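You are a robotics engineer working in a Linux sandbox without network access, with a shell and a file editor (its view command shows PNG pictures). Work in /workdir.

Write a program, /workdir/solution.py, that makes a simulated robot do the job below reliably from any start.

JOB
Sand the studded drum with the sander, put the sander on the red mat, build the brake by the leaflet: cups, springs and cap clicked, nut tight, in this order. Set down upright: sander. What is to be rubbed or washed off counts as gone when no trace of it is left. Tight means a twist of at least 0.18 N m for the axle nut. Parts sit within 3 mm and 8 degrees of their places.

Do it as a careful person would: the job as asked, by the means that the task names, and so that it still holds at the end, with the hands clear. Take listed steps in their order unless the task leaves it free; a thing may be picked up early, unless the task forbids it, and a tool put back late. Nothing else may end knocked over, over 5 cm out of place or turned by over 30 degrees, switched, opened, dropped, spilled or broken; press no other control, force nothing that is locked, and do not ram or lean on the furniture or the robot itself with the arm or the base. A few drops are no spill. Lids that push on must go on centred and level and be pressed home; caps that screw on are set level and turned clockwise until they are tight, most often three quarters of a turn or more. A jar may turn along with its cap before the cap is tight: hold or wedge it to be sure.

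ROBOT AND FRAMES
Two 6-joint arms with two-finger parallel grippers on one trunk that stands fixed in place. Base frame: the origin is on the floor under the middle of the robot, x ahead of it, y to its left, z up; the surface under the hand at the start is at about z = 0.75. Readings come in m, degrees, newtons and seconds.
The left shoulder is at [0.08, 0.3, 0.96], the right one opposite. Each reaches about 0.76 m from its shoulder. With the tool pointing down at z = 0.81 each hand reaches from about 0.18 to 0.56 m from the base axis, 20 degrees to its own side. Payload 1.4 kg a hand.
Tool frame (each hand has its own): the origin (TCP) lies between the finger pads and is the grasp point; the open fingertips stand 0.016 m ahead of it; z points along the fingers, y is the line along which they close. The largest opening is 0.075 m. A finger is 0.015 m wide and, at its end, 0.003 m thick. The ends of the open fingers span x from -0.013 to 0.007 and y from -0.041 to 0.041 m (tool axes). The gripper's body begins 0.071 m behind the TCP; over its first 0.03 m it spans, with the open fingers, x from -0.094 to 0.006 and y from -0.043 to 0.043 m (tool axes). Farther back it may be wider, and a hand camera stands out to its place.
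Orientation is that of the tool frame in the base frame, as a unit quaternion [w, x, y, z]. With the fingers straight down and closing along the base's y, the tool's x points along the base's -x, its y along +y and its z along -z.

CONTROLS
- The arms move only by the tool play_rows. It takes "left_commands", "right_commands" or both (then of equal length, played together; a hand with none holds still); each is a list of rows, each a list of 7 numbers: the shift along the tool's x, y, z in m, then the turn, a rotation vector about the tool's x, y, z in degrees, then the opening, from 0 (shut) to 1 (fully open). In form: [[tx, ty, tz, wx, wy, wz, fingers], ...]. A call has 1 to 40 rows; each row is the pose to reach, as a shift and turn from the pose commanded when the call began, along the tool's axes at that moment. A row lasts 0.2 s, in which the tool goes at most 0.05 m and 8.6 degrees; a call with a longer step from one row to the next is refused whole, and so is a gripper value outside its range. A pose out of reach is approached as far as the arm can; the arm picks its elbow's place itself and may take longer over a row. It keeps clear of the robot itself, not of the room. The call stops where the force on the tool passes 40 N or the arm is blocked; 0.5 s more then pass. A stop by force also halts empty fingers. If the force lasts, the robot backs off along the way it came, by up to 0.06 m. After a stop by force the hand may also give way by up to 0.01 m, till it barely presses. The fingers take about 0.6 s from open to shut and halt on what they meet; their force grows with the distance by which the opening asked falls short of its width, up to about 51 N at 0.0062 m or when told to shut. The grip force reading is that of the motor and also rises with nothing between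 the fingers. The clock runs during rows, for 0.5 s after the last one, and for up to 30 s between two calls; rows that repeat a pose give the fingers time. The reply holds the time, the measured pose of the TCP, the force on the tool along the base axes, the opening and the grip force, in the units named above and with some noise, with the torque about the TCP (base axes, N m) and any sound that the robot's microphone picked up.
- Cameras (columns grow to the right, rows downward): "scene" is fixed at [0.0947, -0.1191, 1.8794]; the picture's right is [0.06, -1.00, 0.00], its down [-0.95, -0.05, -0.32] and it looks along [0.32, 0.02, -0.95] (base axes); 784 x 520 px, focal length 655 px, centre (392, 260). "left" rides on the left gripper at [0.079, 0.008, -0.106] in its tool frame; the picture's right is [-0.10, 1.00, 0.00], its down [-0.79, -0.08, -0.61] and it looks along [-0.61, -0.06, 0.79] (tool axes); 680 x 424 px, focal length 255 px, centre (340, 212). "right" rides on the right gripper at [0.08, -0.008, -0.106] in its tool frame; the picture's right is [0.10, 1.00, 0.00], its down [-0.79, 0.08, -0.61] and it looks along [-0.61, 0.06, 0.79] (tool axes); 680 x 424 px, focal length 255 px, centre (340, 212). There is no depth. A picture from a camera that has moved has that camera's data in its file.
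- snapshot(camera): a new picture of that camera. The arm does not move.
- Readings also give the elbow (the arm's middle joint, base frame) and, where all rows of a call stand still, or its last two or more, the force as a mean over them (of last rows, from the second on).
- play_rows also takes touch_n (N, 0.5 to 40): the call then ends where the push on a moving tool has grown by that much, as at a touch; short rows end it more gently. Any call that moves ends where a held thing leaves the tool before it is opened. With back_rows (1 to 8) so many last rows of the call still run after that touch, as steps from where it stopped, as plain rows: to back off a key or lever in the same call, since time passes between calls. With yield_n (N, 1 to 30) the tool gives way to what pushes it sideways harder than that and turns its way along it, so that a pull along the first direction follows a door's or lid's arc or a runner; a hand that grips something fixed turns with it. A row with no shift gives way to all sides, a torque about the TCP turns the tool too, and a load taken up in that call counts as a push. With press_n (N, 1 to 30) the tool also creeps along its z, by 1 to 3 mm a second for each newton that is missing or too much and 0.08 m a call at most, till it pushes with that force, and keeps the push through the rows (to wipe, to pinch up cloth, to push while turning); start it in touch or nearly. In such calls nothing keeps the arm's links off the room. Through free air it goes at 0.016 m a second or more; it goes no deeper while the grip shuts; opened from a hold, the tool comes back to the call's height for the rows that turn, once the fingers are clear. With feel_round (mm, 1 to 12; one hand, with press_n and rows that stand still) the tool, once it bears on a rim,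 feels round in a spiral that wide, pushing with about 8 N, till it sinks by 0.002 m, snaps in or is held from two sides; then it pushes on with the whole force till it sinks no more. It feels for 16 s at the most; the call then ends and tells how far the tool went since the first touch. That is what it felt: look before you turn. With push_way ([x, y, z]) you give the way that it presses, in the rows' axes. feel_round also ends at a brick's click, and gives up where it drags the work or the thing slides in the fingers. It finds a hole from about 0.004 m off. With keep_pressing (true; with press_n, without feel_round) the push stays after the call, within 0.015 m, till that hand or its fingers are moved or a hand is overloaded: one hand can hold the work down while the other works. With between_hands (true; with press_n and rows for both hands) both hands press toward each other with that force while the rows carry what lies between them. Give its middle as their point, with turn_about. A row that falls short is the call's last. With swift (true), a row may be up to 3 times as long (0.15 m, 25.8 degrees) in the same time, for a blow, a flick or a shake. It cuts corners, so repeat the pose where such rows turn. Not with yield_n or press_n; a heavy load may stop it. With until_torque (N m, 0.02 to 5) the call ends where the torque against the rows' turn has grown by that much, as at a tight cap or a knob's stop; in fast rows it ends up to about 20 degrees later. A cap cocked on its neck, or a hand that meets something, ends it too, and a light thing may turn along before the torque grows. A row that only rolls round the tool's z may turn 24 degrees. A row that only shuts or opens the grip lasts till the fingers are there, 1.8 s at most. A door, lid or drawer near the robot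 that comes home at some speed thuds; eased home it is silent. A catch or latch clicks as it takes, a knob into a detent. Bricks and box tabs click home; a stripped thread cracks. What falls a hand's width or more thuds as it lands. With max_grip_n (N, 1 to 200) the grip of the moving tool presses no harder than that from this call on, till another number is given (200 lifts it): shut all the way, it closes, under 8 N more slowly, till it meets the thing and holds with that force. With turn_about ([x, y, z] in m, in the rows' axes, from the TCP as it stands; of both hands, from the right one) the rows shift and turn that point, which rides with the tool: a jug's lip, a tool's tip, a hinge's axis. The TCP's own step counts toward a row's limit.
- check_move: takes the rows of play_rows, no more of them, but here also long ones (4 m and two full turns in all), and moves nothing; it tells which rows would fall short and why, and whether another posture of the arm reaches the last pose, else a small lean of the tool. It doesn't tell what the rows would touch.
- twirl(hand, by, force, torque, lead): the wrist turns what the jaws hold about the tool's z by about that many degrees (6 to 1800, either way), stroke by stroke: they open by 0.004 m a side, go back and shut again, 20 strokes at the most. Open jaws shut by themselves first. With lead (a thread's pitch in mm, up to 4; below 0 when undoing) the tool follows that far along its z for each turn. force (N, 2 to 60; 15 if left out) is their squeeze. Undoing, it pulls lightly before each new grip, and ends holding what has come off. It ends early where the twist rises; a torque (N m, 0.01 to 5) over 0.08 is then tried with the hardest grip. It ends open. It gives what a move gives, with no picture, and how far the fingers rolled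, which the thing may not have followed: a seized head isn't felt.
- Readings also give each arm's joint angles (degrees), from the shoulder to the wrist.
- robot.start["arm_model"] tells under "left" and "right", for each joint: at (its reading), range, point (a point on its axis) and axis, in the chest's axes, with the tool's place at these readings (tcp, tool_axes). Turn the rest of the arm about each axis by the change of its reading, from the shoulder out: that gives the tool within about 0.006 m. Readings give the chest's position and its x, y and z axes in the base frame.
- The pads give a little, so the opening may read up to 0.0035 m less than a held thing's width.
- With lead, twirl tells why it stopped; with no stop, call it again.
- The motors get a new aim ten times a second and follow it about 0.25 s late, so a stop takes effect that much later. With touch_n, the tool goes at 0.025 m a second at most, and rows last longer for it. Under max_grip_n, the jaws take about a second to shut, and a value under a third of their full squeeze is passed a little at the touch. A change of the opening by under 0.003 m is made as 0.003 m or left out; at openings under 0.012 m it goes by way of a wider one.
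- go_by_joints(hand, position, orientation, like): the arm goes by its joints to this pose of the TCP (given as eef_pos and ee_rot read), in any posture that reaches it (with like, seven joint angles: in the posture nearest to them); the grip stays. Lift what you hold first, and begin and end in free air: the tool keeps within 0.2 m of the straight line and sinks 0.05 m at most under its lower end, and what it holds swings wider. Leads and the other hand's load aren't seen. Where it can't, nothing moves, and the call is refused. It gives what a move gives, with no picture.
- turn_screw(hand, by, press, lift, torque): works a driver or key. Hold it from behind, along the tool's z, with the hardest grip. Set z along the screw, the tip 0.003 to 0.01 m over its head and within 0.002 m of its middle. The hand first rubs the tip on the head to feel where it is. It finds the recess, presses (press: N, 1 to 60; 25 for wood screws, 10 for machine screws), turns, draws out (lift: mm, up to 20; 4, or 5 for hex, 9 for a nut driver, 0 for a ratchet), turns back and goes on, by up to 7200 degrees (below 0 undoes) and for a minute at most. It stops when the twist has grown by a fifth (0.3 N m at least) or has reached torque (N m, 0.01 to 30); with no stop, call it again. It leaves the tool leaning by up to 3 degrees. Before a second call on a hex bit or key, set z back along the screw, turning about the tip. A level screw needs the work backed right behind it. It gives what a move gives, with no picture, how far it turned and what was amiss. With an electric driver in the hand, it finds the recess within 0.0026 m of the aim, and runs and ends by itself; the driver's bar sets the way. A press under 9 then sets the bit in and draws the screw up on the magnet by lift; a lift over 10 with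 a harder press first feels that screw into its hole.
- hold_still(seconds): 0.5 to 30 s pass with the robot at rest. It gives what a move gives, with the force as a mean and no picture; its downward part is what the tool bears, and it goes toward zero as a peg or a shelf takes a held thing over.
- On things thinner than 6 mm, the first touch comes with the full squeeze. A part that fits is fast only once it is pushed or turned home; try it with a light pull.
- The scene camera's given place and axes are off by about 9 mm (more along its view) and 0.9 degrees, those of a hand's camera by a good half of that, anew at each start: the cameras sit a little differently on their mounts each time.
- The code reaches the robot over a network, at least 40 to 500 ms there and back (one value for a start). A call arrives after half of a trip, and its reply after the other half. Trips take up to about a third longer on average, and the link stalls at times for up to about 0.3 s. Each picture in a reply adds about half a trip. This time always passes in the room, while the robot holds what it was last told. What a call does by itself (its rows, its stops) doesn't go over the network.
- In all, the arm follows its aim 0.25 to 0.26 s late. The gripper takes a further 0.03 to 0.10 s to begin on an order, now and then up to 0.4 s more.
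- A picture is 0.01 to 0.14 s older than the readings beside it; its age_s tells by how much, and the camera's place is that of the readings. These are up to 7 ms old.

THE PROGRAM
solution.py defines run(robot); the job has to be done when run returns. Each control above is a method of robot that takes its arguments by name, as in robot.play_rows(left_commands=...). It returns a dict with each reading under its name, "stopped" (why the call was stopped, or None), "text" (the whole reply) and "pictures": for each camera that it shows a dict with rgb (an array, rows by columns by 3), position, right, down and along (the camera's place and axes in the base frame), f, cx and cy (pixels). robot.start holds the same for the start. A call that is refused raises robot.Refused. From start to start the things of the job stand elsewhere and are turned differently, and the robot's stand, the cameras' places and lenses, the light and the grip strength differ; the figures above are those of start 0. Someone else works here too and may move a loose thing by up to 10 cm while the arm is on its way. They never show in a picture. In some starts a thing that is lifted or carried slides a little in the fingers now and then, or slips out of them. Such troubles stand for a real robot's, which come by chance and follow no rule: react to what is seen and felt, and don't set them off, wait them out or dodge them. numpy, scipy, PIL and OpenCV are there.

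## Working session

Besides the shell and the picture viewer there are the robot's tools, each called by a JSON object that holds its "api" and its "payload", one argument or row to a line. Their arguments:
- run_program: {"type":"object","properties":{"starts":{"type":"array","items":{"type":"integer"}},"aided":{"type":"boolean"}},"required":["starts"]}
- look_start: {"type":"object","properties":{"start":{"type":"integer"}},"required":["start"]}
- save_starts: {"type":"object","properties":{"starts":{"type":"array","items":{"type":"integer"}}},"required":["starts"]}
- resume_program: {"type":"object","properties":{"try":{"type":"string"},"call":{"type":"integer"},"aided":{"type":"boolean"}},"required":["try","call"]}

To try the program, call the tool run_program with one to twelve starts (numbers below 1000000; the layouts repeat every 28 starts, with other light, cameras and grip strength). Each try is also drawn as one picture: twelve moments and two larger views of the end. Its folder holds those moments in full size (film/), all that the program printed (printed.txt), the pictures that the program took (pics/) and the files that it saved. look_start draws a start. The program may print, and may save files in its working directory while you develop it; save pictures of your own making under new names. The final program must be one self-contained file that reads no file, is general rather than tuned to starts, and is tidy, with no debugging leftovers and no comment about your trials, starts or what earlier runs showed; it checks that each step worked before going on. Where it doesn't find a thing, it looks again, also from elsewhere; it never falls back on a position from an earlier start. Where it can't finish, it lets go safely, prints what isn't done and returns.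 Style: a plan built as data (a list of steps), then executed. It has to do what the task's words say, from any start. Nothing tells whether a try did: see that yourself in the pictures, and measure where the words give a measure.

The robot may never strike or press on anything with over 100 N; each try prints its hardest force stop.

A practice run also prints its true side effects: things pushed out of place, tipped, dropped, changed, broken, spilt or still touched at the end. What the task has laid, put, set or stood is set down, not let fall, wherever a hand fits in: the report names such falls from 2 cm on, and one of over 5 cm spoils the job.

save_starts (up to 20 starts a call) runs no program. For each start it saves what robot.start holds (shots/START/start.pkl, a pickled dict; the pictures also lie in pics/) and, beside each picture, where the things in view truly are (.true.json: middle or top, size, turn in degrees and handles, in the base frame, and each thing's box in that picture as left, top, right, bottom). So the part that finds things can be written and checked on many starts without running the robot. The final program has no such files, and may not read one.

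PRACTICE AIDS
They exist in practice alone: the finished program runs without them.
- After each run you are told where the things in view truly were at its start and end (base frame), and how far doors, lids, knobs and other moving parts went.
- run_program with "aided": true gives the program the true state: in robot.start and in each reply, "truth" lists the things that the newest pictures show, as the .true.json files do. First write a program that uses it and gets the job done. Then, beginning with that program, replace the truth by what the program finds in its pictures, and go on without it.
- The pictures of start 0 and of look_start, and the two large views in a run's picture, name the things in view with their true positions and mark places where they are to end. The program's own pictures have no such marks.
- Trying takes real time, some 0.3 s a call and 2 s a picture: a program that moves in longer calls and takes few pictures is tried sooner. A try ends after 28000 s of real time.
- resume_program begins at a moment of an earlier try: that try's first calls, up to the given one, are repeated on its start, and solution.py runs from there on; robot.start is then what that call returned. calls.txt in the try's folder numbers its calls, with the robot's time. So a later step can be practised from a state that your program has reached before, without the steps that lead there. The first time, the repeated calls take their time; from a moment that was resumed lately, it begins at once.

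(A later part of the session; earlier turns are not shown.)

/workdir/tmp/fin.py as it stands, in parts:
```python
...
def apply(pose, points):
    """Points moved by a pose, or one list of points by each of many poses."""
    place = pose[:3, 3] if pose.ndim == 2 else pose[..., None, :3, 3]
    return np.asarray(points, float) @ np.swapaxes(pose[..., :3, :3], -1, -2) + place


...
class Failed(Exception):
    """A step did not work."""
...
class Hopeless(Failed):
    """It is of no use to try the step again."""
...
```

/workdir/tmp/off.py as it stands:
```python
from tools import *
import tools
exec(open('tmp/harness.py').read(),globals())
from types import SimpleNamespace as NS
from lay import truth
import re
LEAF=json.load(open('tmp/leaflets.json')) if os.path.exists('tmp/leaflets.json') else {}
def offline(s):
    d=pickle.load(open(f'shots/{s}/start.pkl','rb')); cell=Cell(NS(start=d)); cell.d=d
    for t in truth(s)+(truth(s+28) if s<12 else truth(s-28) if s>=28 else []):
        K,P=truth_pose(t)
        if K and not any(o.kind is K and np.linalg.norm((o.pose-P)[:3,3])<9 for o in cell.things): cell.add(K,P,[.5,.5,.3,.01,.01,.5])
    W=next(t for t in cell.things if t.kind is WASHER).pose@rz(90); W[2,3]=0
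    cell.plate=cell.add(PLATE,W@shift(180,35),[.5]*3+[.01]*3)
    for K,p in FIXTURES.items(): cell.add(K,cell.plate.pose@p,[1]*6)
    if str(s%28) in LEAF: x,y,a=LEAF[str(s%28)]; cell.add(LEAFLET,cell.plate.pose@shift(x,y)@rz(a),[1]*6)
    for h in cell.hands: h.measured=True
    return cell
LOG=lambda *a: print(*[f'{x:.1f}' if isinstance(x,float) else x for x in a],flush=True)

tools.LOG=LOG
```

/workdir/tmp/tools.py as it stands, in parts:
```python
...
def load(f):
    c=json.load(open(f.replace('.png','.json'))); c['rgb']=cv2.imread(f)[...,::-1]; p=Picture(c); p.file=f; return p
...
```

View /workdir/tmp/m1.png

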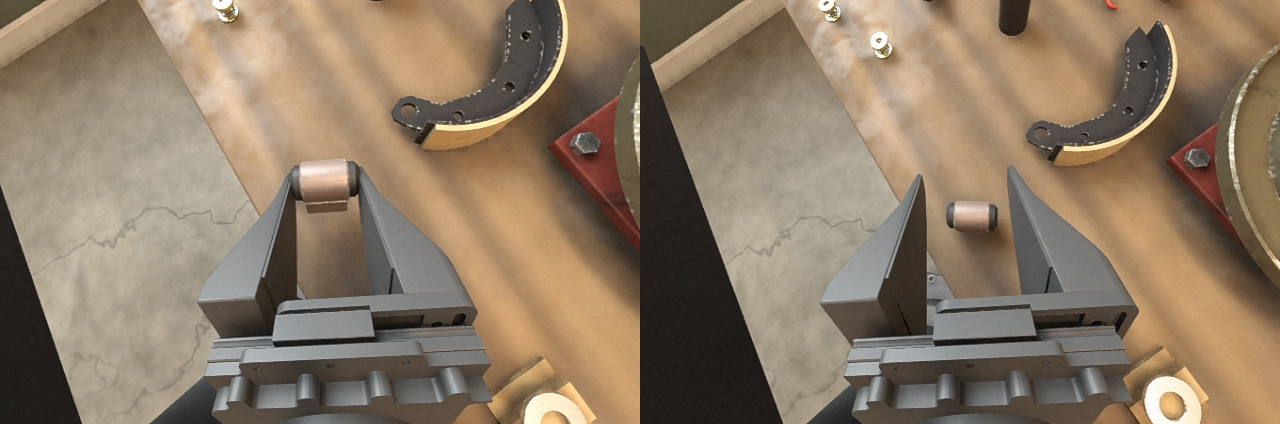

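```bash
cd /workdir; tmp/e <<'EOF'
sub('h_room','''        fits[fits] = (np.minimum.reduce([stand, foot, centres[..., 2] + 8]) - radii).min(-1) > 3
''','''        fits[fits] = (np.minimum.reduce([stand, foot, centres[..., 2] + 8]) - radii).min(-1) > 3
        fits[fits] = apply(poses[fits], HEELS)[..., 2].min(-1) > 4
''')
sub('h_room','''ALL_ROUND = ''','''HEELS = np.array([(-94.0, y, -71) for y in (-43, 43)])   # the corners of the gripper's body
ALL_ROUND = ''')
EOF
tmp/b 17; python tmp/t94.py; (OMP_NUM_THREADS=1 timeout 560 python tmp/dry2.py "range(0,14)" > tmp/d1.txt 2>&1 &) ; OMP_NUM_THREADS=1 timeout 560 python tmp/dry2.py "range(14,28)" > tmp/d2.txt 2>&1; sleep 5; cat tmp/d1.txt tmp/d2.txt | cut -c1-260
```

```text
!! ATTR belief sum 391
set the wheel cylinder in its pocket: the wheel cylinder is not where it should be
[0] route wheel cylinder 3.5 8 l44@[551 200   2]:1.0 l44@[ 382 -109    0]:0.4 l9@[ 382 -109    0]:0.5 l9@[337 161  12]:0.1
True 0.2848677635192871
[0] route bearing -0.1 1 r9@[321 177   0]:-0.0 r9@[543  71  70]:-0.0
[320.79 177.12  -0.21] True 0.4641425609588623
[0] route bearing 5.1 109 l29@[598 180   0]:3.9 l29@[ 335 -147    0]:-0.1 l8@[ 335 -147    0]:-0.1 l8@[543  71  70]:-0.1
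[597.85 179.88  -0.22] True 0.7696921825408936
0 1:0 2:0 3:FAIL(the wheel cylinder does not go in insert run enter) 4:0 5:0 6:FAIL(the cup does not go in insert run enter) 7:4 8:5' 9:ch0.4/ch0.4/tug 10:0 11:-0 12:ca6.4[ -50. -260.][18 14]/ca6.4[ -50. -260.][18 14]/ca5.2[ -52. -262.][18 14] 13:1 14:1 15:-0 
1 1:0 2:0 3:FAIL(the wheel cylinder does not go in insert run enter) 4:0 5:0 6:FAIL(the cup does not go in insert run enter) 7:3 8:5' 9:ch2.1/ch2.1/tug/ch0.6/tug 10:-0 11:0 12:ca4.2[ -65. -215.][16 12]/ca4.2[ -65. -215.][16 12]/ca3.7[ -62. -219.][16 12] 13:1 1
2 1:3 2:0 3:FAIL(the wheel cylinder does not go in insert run enter) 4:0 5:0 6:4' 7:3 8:8' 9:8' 10:2 11:-0 12:ca3.8[ -20. -245.][16 12]/ca3.8[ -20. -245.][16 12]/ca3.6[ -23. -246.][16 12] 13:1 14:1 15:2 16:sp0.3/sp0.3 17:-0 77s 292
3 1:2' 2:0 3:FAIL(the wheel cylinder does not go in insert run enter) 4:0 5:0 6:FAIL(the cup does not go in insert run enter) 7:2 8:6' 9:7' 10:1 11:1 12:ca3.7[   5. -268.][16 15]/ca3.7[   5. -268.][16 15] 13:1 14:1 15:0 16:sp0.4/sp0.4 17:-0 58s 292
4 1:0 2:-0 3:FAIL(the wheel cylinder does not go in insert run enter) 4:1 5:0 6:FAIL(the cup does not go in insert run enter) 7:FAIL(the cup does not go in insert run enter) 8:ch1.6/ch1.6/tug 9:6' 10:1 11:-0 12:ca5.5[ -50. -260.][19 15]/ca5.5[ -50. -260.][19 1
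5 1:1 2:0 3:FAIL(the wheel cylinder does not go in insert run enter) 4:1 5:0 6:5' 7:4 8:7' 9:8' 10:0 11:-0 12:ca5.2[ -50. -215.][16 14]/ca5.2[ -50. -215.][16 14]/ca4.5[ -50. -220.][17 14] 13:1 14:1 15:-0 16:sp0.5/sp0.5 17:-0 99s 292
6 1:0 2:1 3:FAIL(the wheel cylinder does not go in insert run enter) 4:0 5:0 6:FAIL(the cup does not go in insert run enter) 7:2 8:5' 9:8' 10:-0 11:0 12:ca4.0[ -20. -260.][16 12]/ca4.0[ -20. -260.][16 12]/ca3.5[ -24. -261.][16 12] 13:1 14:1 15:0 16:sp0.4/sp0.4
14 1:1 2:-0 3:FAIL(the wheel cylinder does not go in insert run enter) 4:2' 5:0 6:FAIL(the cup does not go in insert run enter) 7:3 8:7' 9:9' 10:0 11:-0 12:ca4.4[ -35. -260.][16 13]/ca4.4[ -35. -260.][16 13]/ca3.7[ -35. -262.][16 13] 13:1 14:1 15:-0 16:sp0.4/s
15 1:1' 2:1 3:FAIL(the wheel cylinder does not go in insert run enter) 4:1 5:0 6:FAIL(the cup does not go in insert run enter) 7:2 8:7' 9:8' 10:-0 11:-0 12:ca4.1[ -35. -245.][16 12]/ca4.1[ -35. -245.][16 12]/ca3.4[ -32. -248.][16 12] 13:1 14:1 15:FAIL(min() it
16 1:1 2:0 3:FAIL(the wheel cylinder does not go in insert run enter) 4:0 5:0 6:FAIL(the cup does not go in insert run enter) 7:4 8:ch2.9/ch2.9/tug 9:6' 10:-0 11:-0 12:ca4.1[ -50. -245.][16 12]/ca4.1[ -50. -245.][16 12]/ca3.6[ -54. -243.][16 12] 13:1 14:1 15:1
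17 1:ca9.2[-110. -185.][17 12]/ca9.2[-110. -185.][17 12] 2:0 3:FAIL(the wheel cylinder does not go in insert run enter) 4:1 5:1 6:3 7:5 8:5' 9:ch2.1/ch2.1/tug 10:-0 11:-0 12:ca3.7[-104. -189.][17 12]/ca3.7[-104. -189.][17 12] 13:1 14:1 15:-0 16:sp0.5/sp0.5 17:
18 1:1 2:1 3:FAIL(the wheel cylinder does not go in insert run enter) 4:0 5:0 6:FAIL(the cup does not go in insert run enter) 7:2 8:8' 9:6' 10:0 11:-0 12:ca4.0[ -35. -260.][16 12]/ca4.0[ -35. -260.][16 12]/ca3.7[ -33. -257.][16 14] 13:1 14:1 15:0 16:sp0.4/sp0.
19 1:-0 2:0 3:FAIL(the wheel cylinder does not go in insert run enter) 4:1 5:0 6:FAIL(the cup does not go in insert run enter) 7:3 8:4 9:5' 10:-0 11:1 12:ca4.7[ -35. -260.][17 14]/ca4.7[ -35. -260.][17 14]/ca5.3[ -40. -259.][17 14] 13:1 14:1 15:0 16:sp0.5/sp0.
```

```bash
cd /workdir; grep -E "FAILED|again|perched|END|  T " runs/075_start110/log.txt | tail -32 | cut -c1-170; grep -hE "again" runs/0[67]*/log.txt | awk '{print $4,$5,$6}' | sed -E 's/ [0-9.]+$//' | sort | uniq -c
```

```text
[358] FAILED click the right cup on the cup is out of reach fit:3070 insert:3016 fetch:1825 tug:1726 best_hold:1579
[364] again 0 cup False 0.65 [706.8 -32.3   6.2]
[364] perched False 2.10 [555.   -6.1  43.4  -0.5  -1.   -0.1]
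[364] FAILED click the right cup on the cup is out of reach fit:3070 insert:3016 fetch:1825 tug:1726 best_hold:1579
[370] again 0 cup False 0.53 [273.6 422.6   6.2]
[370] perched False 2.11 [554.4  -6.2  44.8  -0.5   0.    0.1]
[370] FAILED click the right cup on the cup is out of reach fit:3070 insert:3016 fetch:1825 tug:1726 best_hold:1579
[376] again 0 cup False 0.67 [279.1 441.    6.2]
[376] perched False 2.10 [552.9  -7.4  46.7  -0.5  -1.3   0.4]
[376] FAILED click the right cup on the cup is out of reach fit:3070 insert:3016 fetch:1825 tug:1726 best_hold:1579
[382] again 0 cup False 0.88 [278.  462.    6.2]
[382] perched False 2.12 [555.5  -6.   43.   -0.4  -1.2   0. ]
[382] FAILED click the right cup on the cup is out of reach fit:3070 insert:3016 fetch:1825 tug:1726 best_hold:1579
[388] again 0 cup False 0.59 [688.5 -31.6   6.1]
[388] perched False 2.07 [554.6  -6.2  44.7  -0.7   0.3   0.2]
[388] FAILED click the right cup on the cup is out of reach fit:3070 insert:3016 fetch:1825 tug:1726 best_hold:1579
[394] again 0 cup False 0.66 [683.9 -27.1   6.1]
[394] perched False 2.13 [554.8  -6.1  44.8  -0.4  -0.9   0.4]
[394] FAILED click the right cup on the cup is out of reach fit:3070 insert:3016 fetch:1825 tug:1726 best_hold:1579
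[400] again 0 cup False 0.75 [705.5 -33.6   6.1]
[400] perched False 2.05 [552.8  -7.3  46.7  -0.4   0.5  -0.4]
[400] FAILED click the right cup on the cup is out of reach fit:3070 insert:3016 fetch:1825 tug:1726 best_hold:1579
[406] again 0 cup False 0.70 [869.3 502.3   6. ]
[406] perched False 2.16 [555.3  -6.1  43.3  -0.1  -0.8  -0.5]
[406] FAILED click the right cup on the cup is out of reach fit:3070 insert:3016 fetch:1825 tug:1726 best_hold:1579
[412] again 0 cup False 0.72 [868.5 500.3   6. ]
[412] perched False 2.05 [553.5  -7.3  46.3  -0.7  -1.8   0.1]
[412] FAILED click the right cup on the cup is out of reach fit:3070 insert:3016 fetch:1825 tug:1726 best_hold:1579
[418] again 0 cup False 0.80 [390.  512.3   6. ]
[418] perched False 2.16 [556.3  -5.8  42.4  -0.   -0.8   0.2]
[418] FAILED click the right cup on the cup is out of reach fit:3070 insert:3016 fetch:1825 tug:1726 best_hold:1579
[418] END failed 6 the cup is out of reach
     46 bearing False
     25 cap False
     20 cup False
     45 drum False
      1 left shoe False
      1 nut False
      5 right shoe False
      6 sander False
      1 spacer False
      7 spacer True
     82 spring False
      2 the cap on
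      2 the drum over
      1 the drum the
      1 the far spring
      4 the inner bearing
      2 the outer bearing
      1 the sander on
      1 the spacer down
     15 washer False
     23 wheel cylinder False
     12 wheel cylinder True
```

```bash
cd /workdir; python - <<'EOF'
import json,glob
for s in (22,):
    seen={}
    for f in sorted(glob.glob(f'shots/{s}/pics/*.true.json')):
        d=json.load(open(f)); d=d if isinstance(d,list) else d.get('things',d)
        for t in d: seen[(t['name'],tuple(round(x,2) for x in t.get('middle',t.get('top'))))]=t.get('turn')
    for k,v in seen.items(): print(k,v)
EOF
ls runs | grep -E "start(22|50|78|106)$"; OMP_NUM_THREADS=1 timeout 300 python tmp/dry2.py "[22]" | cut -c1-700
```

```text
057_start22
22 1:FAIL(there is no place where both hands can lift t bring_drum_near lifting_place) 2:-0 3:FAIL(the wheel cylinder does not go in insert run enter) 4:1 5:4' 6:FAIL(the cup is out of reach insert fetch) 7:FAIL(the cup is out of reach insert fetch) 8:7' 9:6' 10:0 11:-0 12:FAIL(there is no place where both hands can lift t bring_drum_near lifting_place) 13:2 14:1 15:-0 16:sp0.3/sp0.3 17:-0 54s 256Traceback (most recent call last):
  File "<stdin>", line 6, in <module>
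TypeError: 'NoneType' object is not iterable
```

{"api": "look_start", "payload": {
  "start": 22
}}

```text
clock: 0.0
left_eef_pos: [0.0906, 0.6401, 0.8827]
left_ee_rot: [-0.01, -0.003, 1.0, -0.009]
left_ft_force: [-0.6, -0.1, -0.8]
left_wrist_torque: [0.02, 0.03, 0.02]
left_opening: 0.075
left_grip_force: 0.1
left_joint angles: [-77.2, 21.3, 0.0, 101.8, 58.1, 90.9, -76.9]
left_elbow: [0.0859, 0.413, 1.2061]
right_eef_pos: [0.3997, -0.2973, 0.8845]
right_ee_rot: [0.007, -0.006, 1.0, 0.004]
right_ft_force: [-0.6, 0.1, -0.2]
right_wrist_torque: [0.06, 0.03, 0.01]
right_opening: 0.075
right_grip_force: 0.0
right_joint angles: [0.3, 26.6, 0.0, 93.4, 59.1, 89.5, -0.4]
right_elbow: [0.198, -0.2991, 1.196]
chest position: [-0.0001, 0.0001, 0.96]
chest axes: [[1.0, 0.0, 0.0], [0.0, 1.0, 0.0], [0.0, 0.0, 1.0]]
pictures: runs/082_start22/pics/000_scene.png, runs/082_start22/pics/000_right.png, runs/082_start22/pics/000_left.png
```

View /workdir/runs/082_start22/pics/000_scene.png

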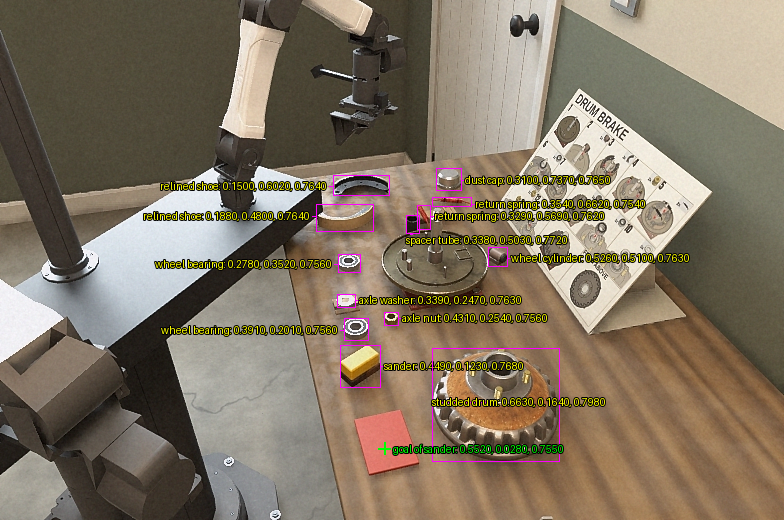

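```bash
cd /workdir; cat src/n_drum.py | sed -n 1,150p
```

```text
# ---------------------------------------------------------------------------------------------
# The drum is too heavy for one hand. It is slid to where both reach it and carried by two studs.
# ---------------------------------------------------------------------------------------------

STUD_GRASPS = np.array([rz(45) @ shift(STUD) @ rz(180 + skew) @ pinch(68.5, pitch, 12)
                        for skew in (0, -10, 10, -20, 20) for pitch in (53, 57, 61, 66)])   # else the hands come too near each other
STUD_COSTS = np.repeat([0, 0.05, 0.05, 0.2, 0.2], 4)
BOTH_GRASPS = spins(2)[:, None] @ STUD_GRASPS
CARRY_HEIGHT, DRUM_RADIUS, BORE_FOOT, STUD_GRIP = SPINDLE_TOP + 16, 94.0, 41.0, 76.0
LIFTING_AREA = box(-170, 41, -260, -99)   # in the plate's frame
PAYLOAD, TRIM_RANGE = 13.7, np.array([10, 10, 0, 4, 4, 0])


def carry_plan(cell, drum, places, costs):
    """The best of some places to lift the drum from, with each hand's grasp and the pose to seat it in."""
    rooms = [cell.room(hand, [drum]) for hand in cell.hands]
    seats = cell.plate.pose @ shift(z=DRUM_FOOT) @ spins(36)

    def strains(poses):
        high = poses.copy()
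        high[:, 2, 3] = CARRY_HEIGHT
        return np.stack([strain(room.joints(np.stack([poses, high])[:, :, None] @ grasps)).max(0) + STUD_COSTS
                         for room, grasps in zip(rooms, BOTH_GRASPS)], 1)

    picks, ends = strains(places), strains(seats)
    bounds, checked = costs + picks.min(2).sum(1), np.zeros(len(places), bool)
    while bounds.min() < np.inf:
        k = bounds.argmin()
        for room, grasps, own in zip(rooms, BOTH_GRASPS, picks[k]) if not checked[k] else ():
            tools = places[k] @ grasps
            gaps = np.minimum(room.free(tools, 20), room.free(backed(tools, 45), 20))
            own += np.where(gaps > 6, np.clip(1 - gaps / 20, 0, 1), np.inf)
        both = picks[k] + ends
        turned = np.abs(wrap(angle_of(*seats[:, :2, 0].T) - heading(places[k, :3, 0]))) / 200
        totals = both.min(2).sum(1) + turned
        if checked[k]:
            LOG("carry plan", bounds[k], apply(inv(cell.plate.pose), places[k, :3, 3]), heading(places[k, :3, 0]), both[totals.argmin()].argmin(1), totals.argmin() * 10)
            return places[k], BOTH_GRASPS[[0, 1], both[totals.argmin()].argmin(1)], seats[totals.argmin()]
        bounds[k], checked[k] = costs[k] + totals.min(), True
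    return None


def path_gaps(drum, goals, points):
    """How near some points come to the drum on its straight way to each of some spots."""
    ways, points = goals - drum.pose[:2, 3], points - drum.pose[:2, 3]
    shares = np.clip(ways @ points.T / np.maximum(np.square(ways).sum(1, keepdims=True), 1), 0, 1)
    return np.linalg.norm(points - shares[..., None] * ways[:, None], axis=2).min(1) - DRUM_RADIUS


def in_the_way(cell, drum, goals):
    return {thing: path_gaps(drum, goals, apply(thing.pose, thing.kind.points[::len(thing.kind.points) // 400 + 1])[:, :2])
            for thing in cell.things if thing is not drum and not thing.holder}


def movable(cell, thing):
    return bool(thing.kind.grasps) and np.linalg.norm((thing.pose - cell.the(MAT).pose)[:2, 3]) > 30


def lifting_place(cell, drum):
    """Where to slide the drum to; small things that lie in the way count against a spot."""
    low, high = LIFTING_AREA[[0, 2]]
    spots = apply(cell.plate.pose, np.mgrid[low[0]:high[0]:15, low[1]:high[1]:15, 0:1].reshape(3, -1).T)[:, :2]
    costs = np.linalg.norm(spots - drum.pose[:2, 3], axis=1) / 400
    for thing, gaps in in_the_way(cell, drum, spots).items():
        costs += np.where(gaps > min(10, gaps.max() - 2), np.clip(1 - gaps / 25, 0, 1) / 2, 1.5 if movable(cell, thing) else np.inf)
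    spots, costs = spots[costs < np.inf], costs[costs < np.inf]
    turns = np.arange(-45, 315, 10)
    places = np.array([shift(*spot) @ rz(heading(drum.pose[:3, 0]) + turns) for spot in spots]).reshape(-1, 4, 4)
    plan = carry_plan(cell, drum, places, np.add.outer(costs, np.abs(wrap(turns, 90)) / 90).ravel())
    if plan is None:
        raise Failed("there is no place where both hands can lift the drum")
    return plan[0] @ rz(-90 * round(heading((inv(drum.pose) @ plan[0])[:3, 0]) / 90))


def slide_drum(cell, drum, goal):
    """Draws the drum along the bench by its hub."""
    pairs = [(hand, grasp) for hand in cell.hands for grasp in DRUM.grasps]
    holds = Holds({hand: cell.room(hand, [drum]) for hand in cell.hands}, pairs, np.stack([drum.pose, goal])[:, None] @ DRUM.turns,
                  DRUM.spare, [grasp.cost for _, grasp in pairs])
    for turned, pair in zip(*np.unravel_index(holds.costs.sum(0).argsort(None)[:80], holds.costs.shape[1:])):
        hand, grasp = pairs[pair]
        if holds.costs[:, turned, pair].sum() < np.inf and holds.rooms[hand].free(holds.places[:, turned] @ grasp.pose, 70).min() > 6:
            break
    else:
        raise Failed("no hand can slide the drum")
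    goal = goal @ DRUM.turns[turned]
    grip(cell, drum, Leg(hand, grasp, drum.pose @ DRUM.turns[turned], goal, True))
    force, hand.bears = 6.0, GRIP_POINT
    for _ in range(40):
        before, rest = drum.pose, pose_step(inv(drum.pose) @ goal) * [1, 1, 0, 0, 0, 1]
        distance = np.linalg.norm(rest[:2])
        LOG("slide", force, rest, hand.force, TT(drum))
        if distance < 6 and abs(rest[5]) < 5:
            break
        level = shift(*before[:2, 3]) @ rz(heading(before[:3, 0]))
        hand.push = force * level[:3, :3] @ rest[:3] / max(distance, 8)
        step = step_pose(np.r_[rest[:3] * min(1, 15 / distance), 0, 0, np.clip(rest[5], -10, 10)])
        if hand.jump(hand.lead([hand.joints_for(tool_for(hand, level @ step))])[0]):
            break
        moved = np.linalg.norm(pose_step(inv(before) @ drum.pose))
        force = min(force + np.clip((8 - moved) / 5, -1, 1), 13)
    hand.push = np.zeros(3)
    hand.jump(hand.joints.copy())
    let_go(hand, DRUM.spare)
    drum.put(shift(*drum.pose[:2, 3]) @ rz(heading(drum.pose[:3, 0])), RESTING)
    cell.back_off(hand, 50)
    if not cell.look(hand, [drum], 16):
        raise Lost(drum)


class Yoke:
    """Both hands as one holder of the drum."""

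    def __init__(self, cell, drum):
        self.cell, self.drum, self.hands, self.trim = cell, drum, cell.hands, np.zeros(6)
        self.place, self.holds = drum.pose, [inv(drum.pose) @ hand.pose for hand in cell.hands]

    def frame(self, x):
        poses, motions = zip(*(hand.frame(x) for hand in self.hands))
        points = [apply(pose, GRIP_POINT) for pose in poses]
        moves = [motion[:3].T + np.cross(np.radians(motion[3:].T), point) for motion, point in zip(motions, points)]
        middle, span = (points[0] + points[1]) / 2, points[0] - points[1]
        axis, up = unit(span), unit(np.cross(span, poses[1][:3, 1] - poses[0][:3, 1]))
        pose = shift(*middle)
        pose[:3, :3] = np.c_[axis, np.cross(up, axis), up]
        spin = (np.degrees(np.cross(span, moves[0] - moves[1])) / (span @ span)
                + np.outer(axis @ (motions[0][3:] + motions[1][3:]), axis) / 2)
        return pose, np.c_[(moves[0] + moves[1]) / 2 - np.cross(np.radians(spin), middle), spin].T

    def step(self, goal, calm=True):
        """The hands, in turn, take the aims that bring the drum to a pose; calm: it is left to come to rest."""
        middle = shift(*apply(goal, [0, 0, STUD_GRIP]))
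        command, motion = middle @ step_pose(self.trim) @ inv(middle) @ goal, adjoint(goal) @ -pose_step(inv(goal) @ self.drum.pose)
        for hand, hold in zip(self.hands, self.holds):
            way = np.linalg.solve(screws(hand.side, link_poses(hand.side, hand.joints)), motion)
            target = hand.joints_for(command @ hold, np.inf).clip(JOINT_RANGE[0] + 1, JOINT_RANGE[1] - 1)
            hand.ahead = np.clip(0.4 * hand.ahead + 2 * way, -FRICTION, FRICTION)
            trouble = hand.jump(target + hand.ahead - hand.burden(target) / STIFFNESS)
            self.cell.other(hand).read(hand.reply)
            if trouble or hand.opening < STUD_WIDTH / 2:
                raise Lost(self.drum)
        if calm:
            reply = self.cell.robot.hold_still(seconds=0.5)
            for hand in self.hands:
                hand.read(reply)
        LOG("y", *[p.round(1) for p in [pose_step(inv(self.cell.plate.pose) @ x) for x in (goal, self.drum.pose)]], *[(round(float(h.weight), 1), h.force.round().astype(int).tolist(), int(h.joints[2])) for h in self.hands], TT(self.drum))

    def learn(self, goal, gain=0.5):
```

```bash
cd /workdir; tmp/e <<'EOF'
sub('n_drum','raise Failed("there is no place where both hands can lift the drum")','raise Hopeless("there is no place where both hands can lift the drum")')
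EOF
tmp/b 17
```

```text
!! ATTR belief sum 391
```

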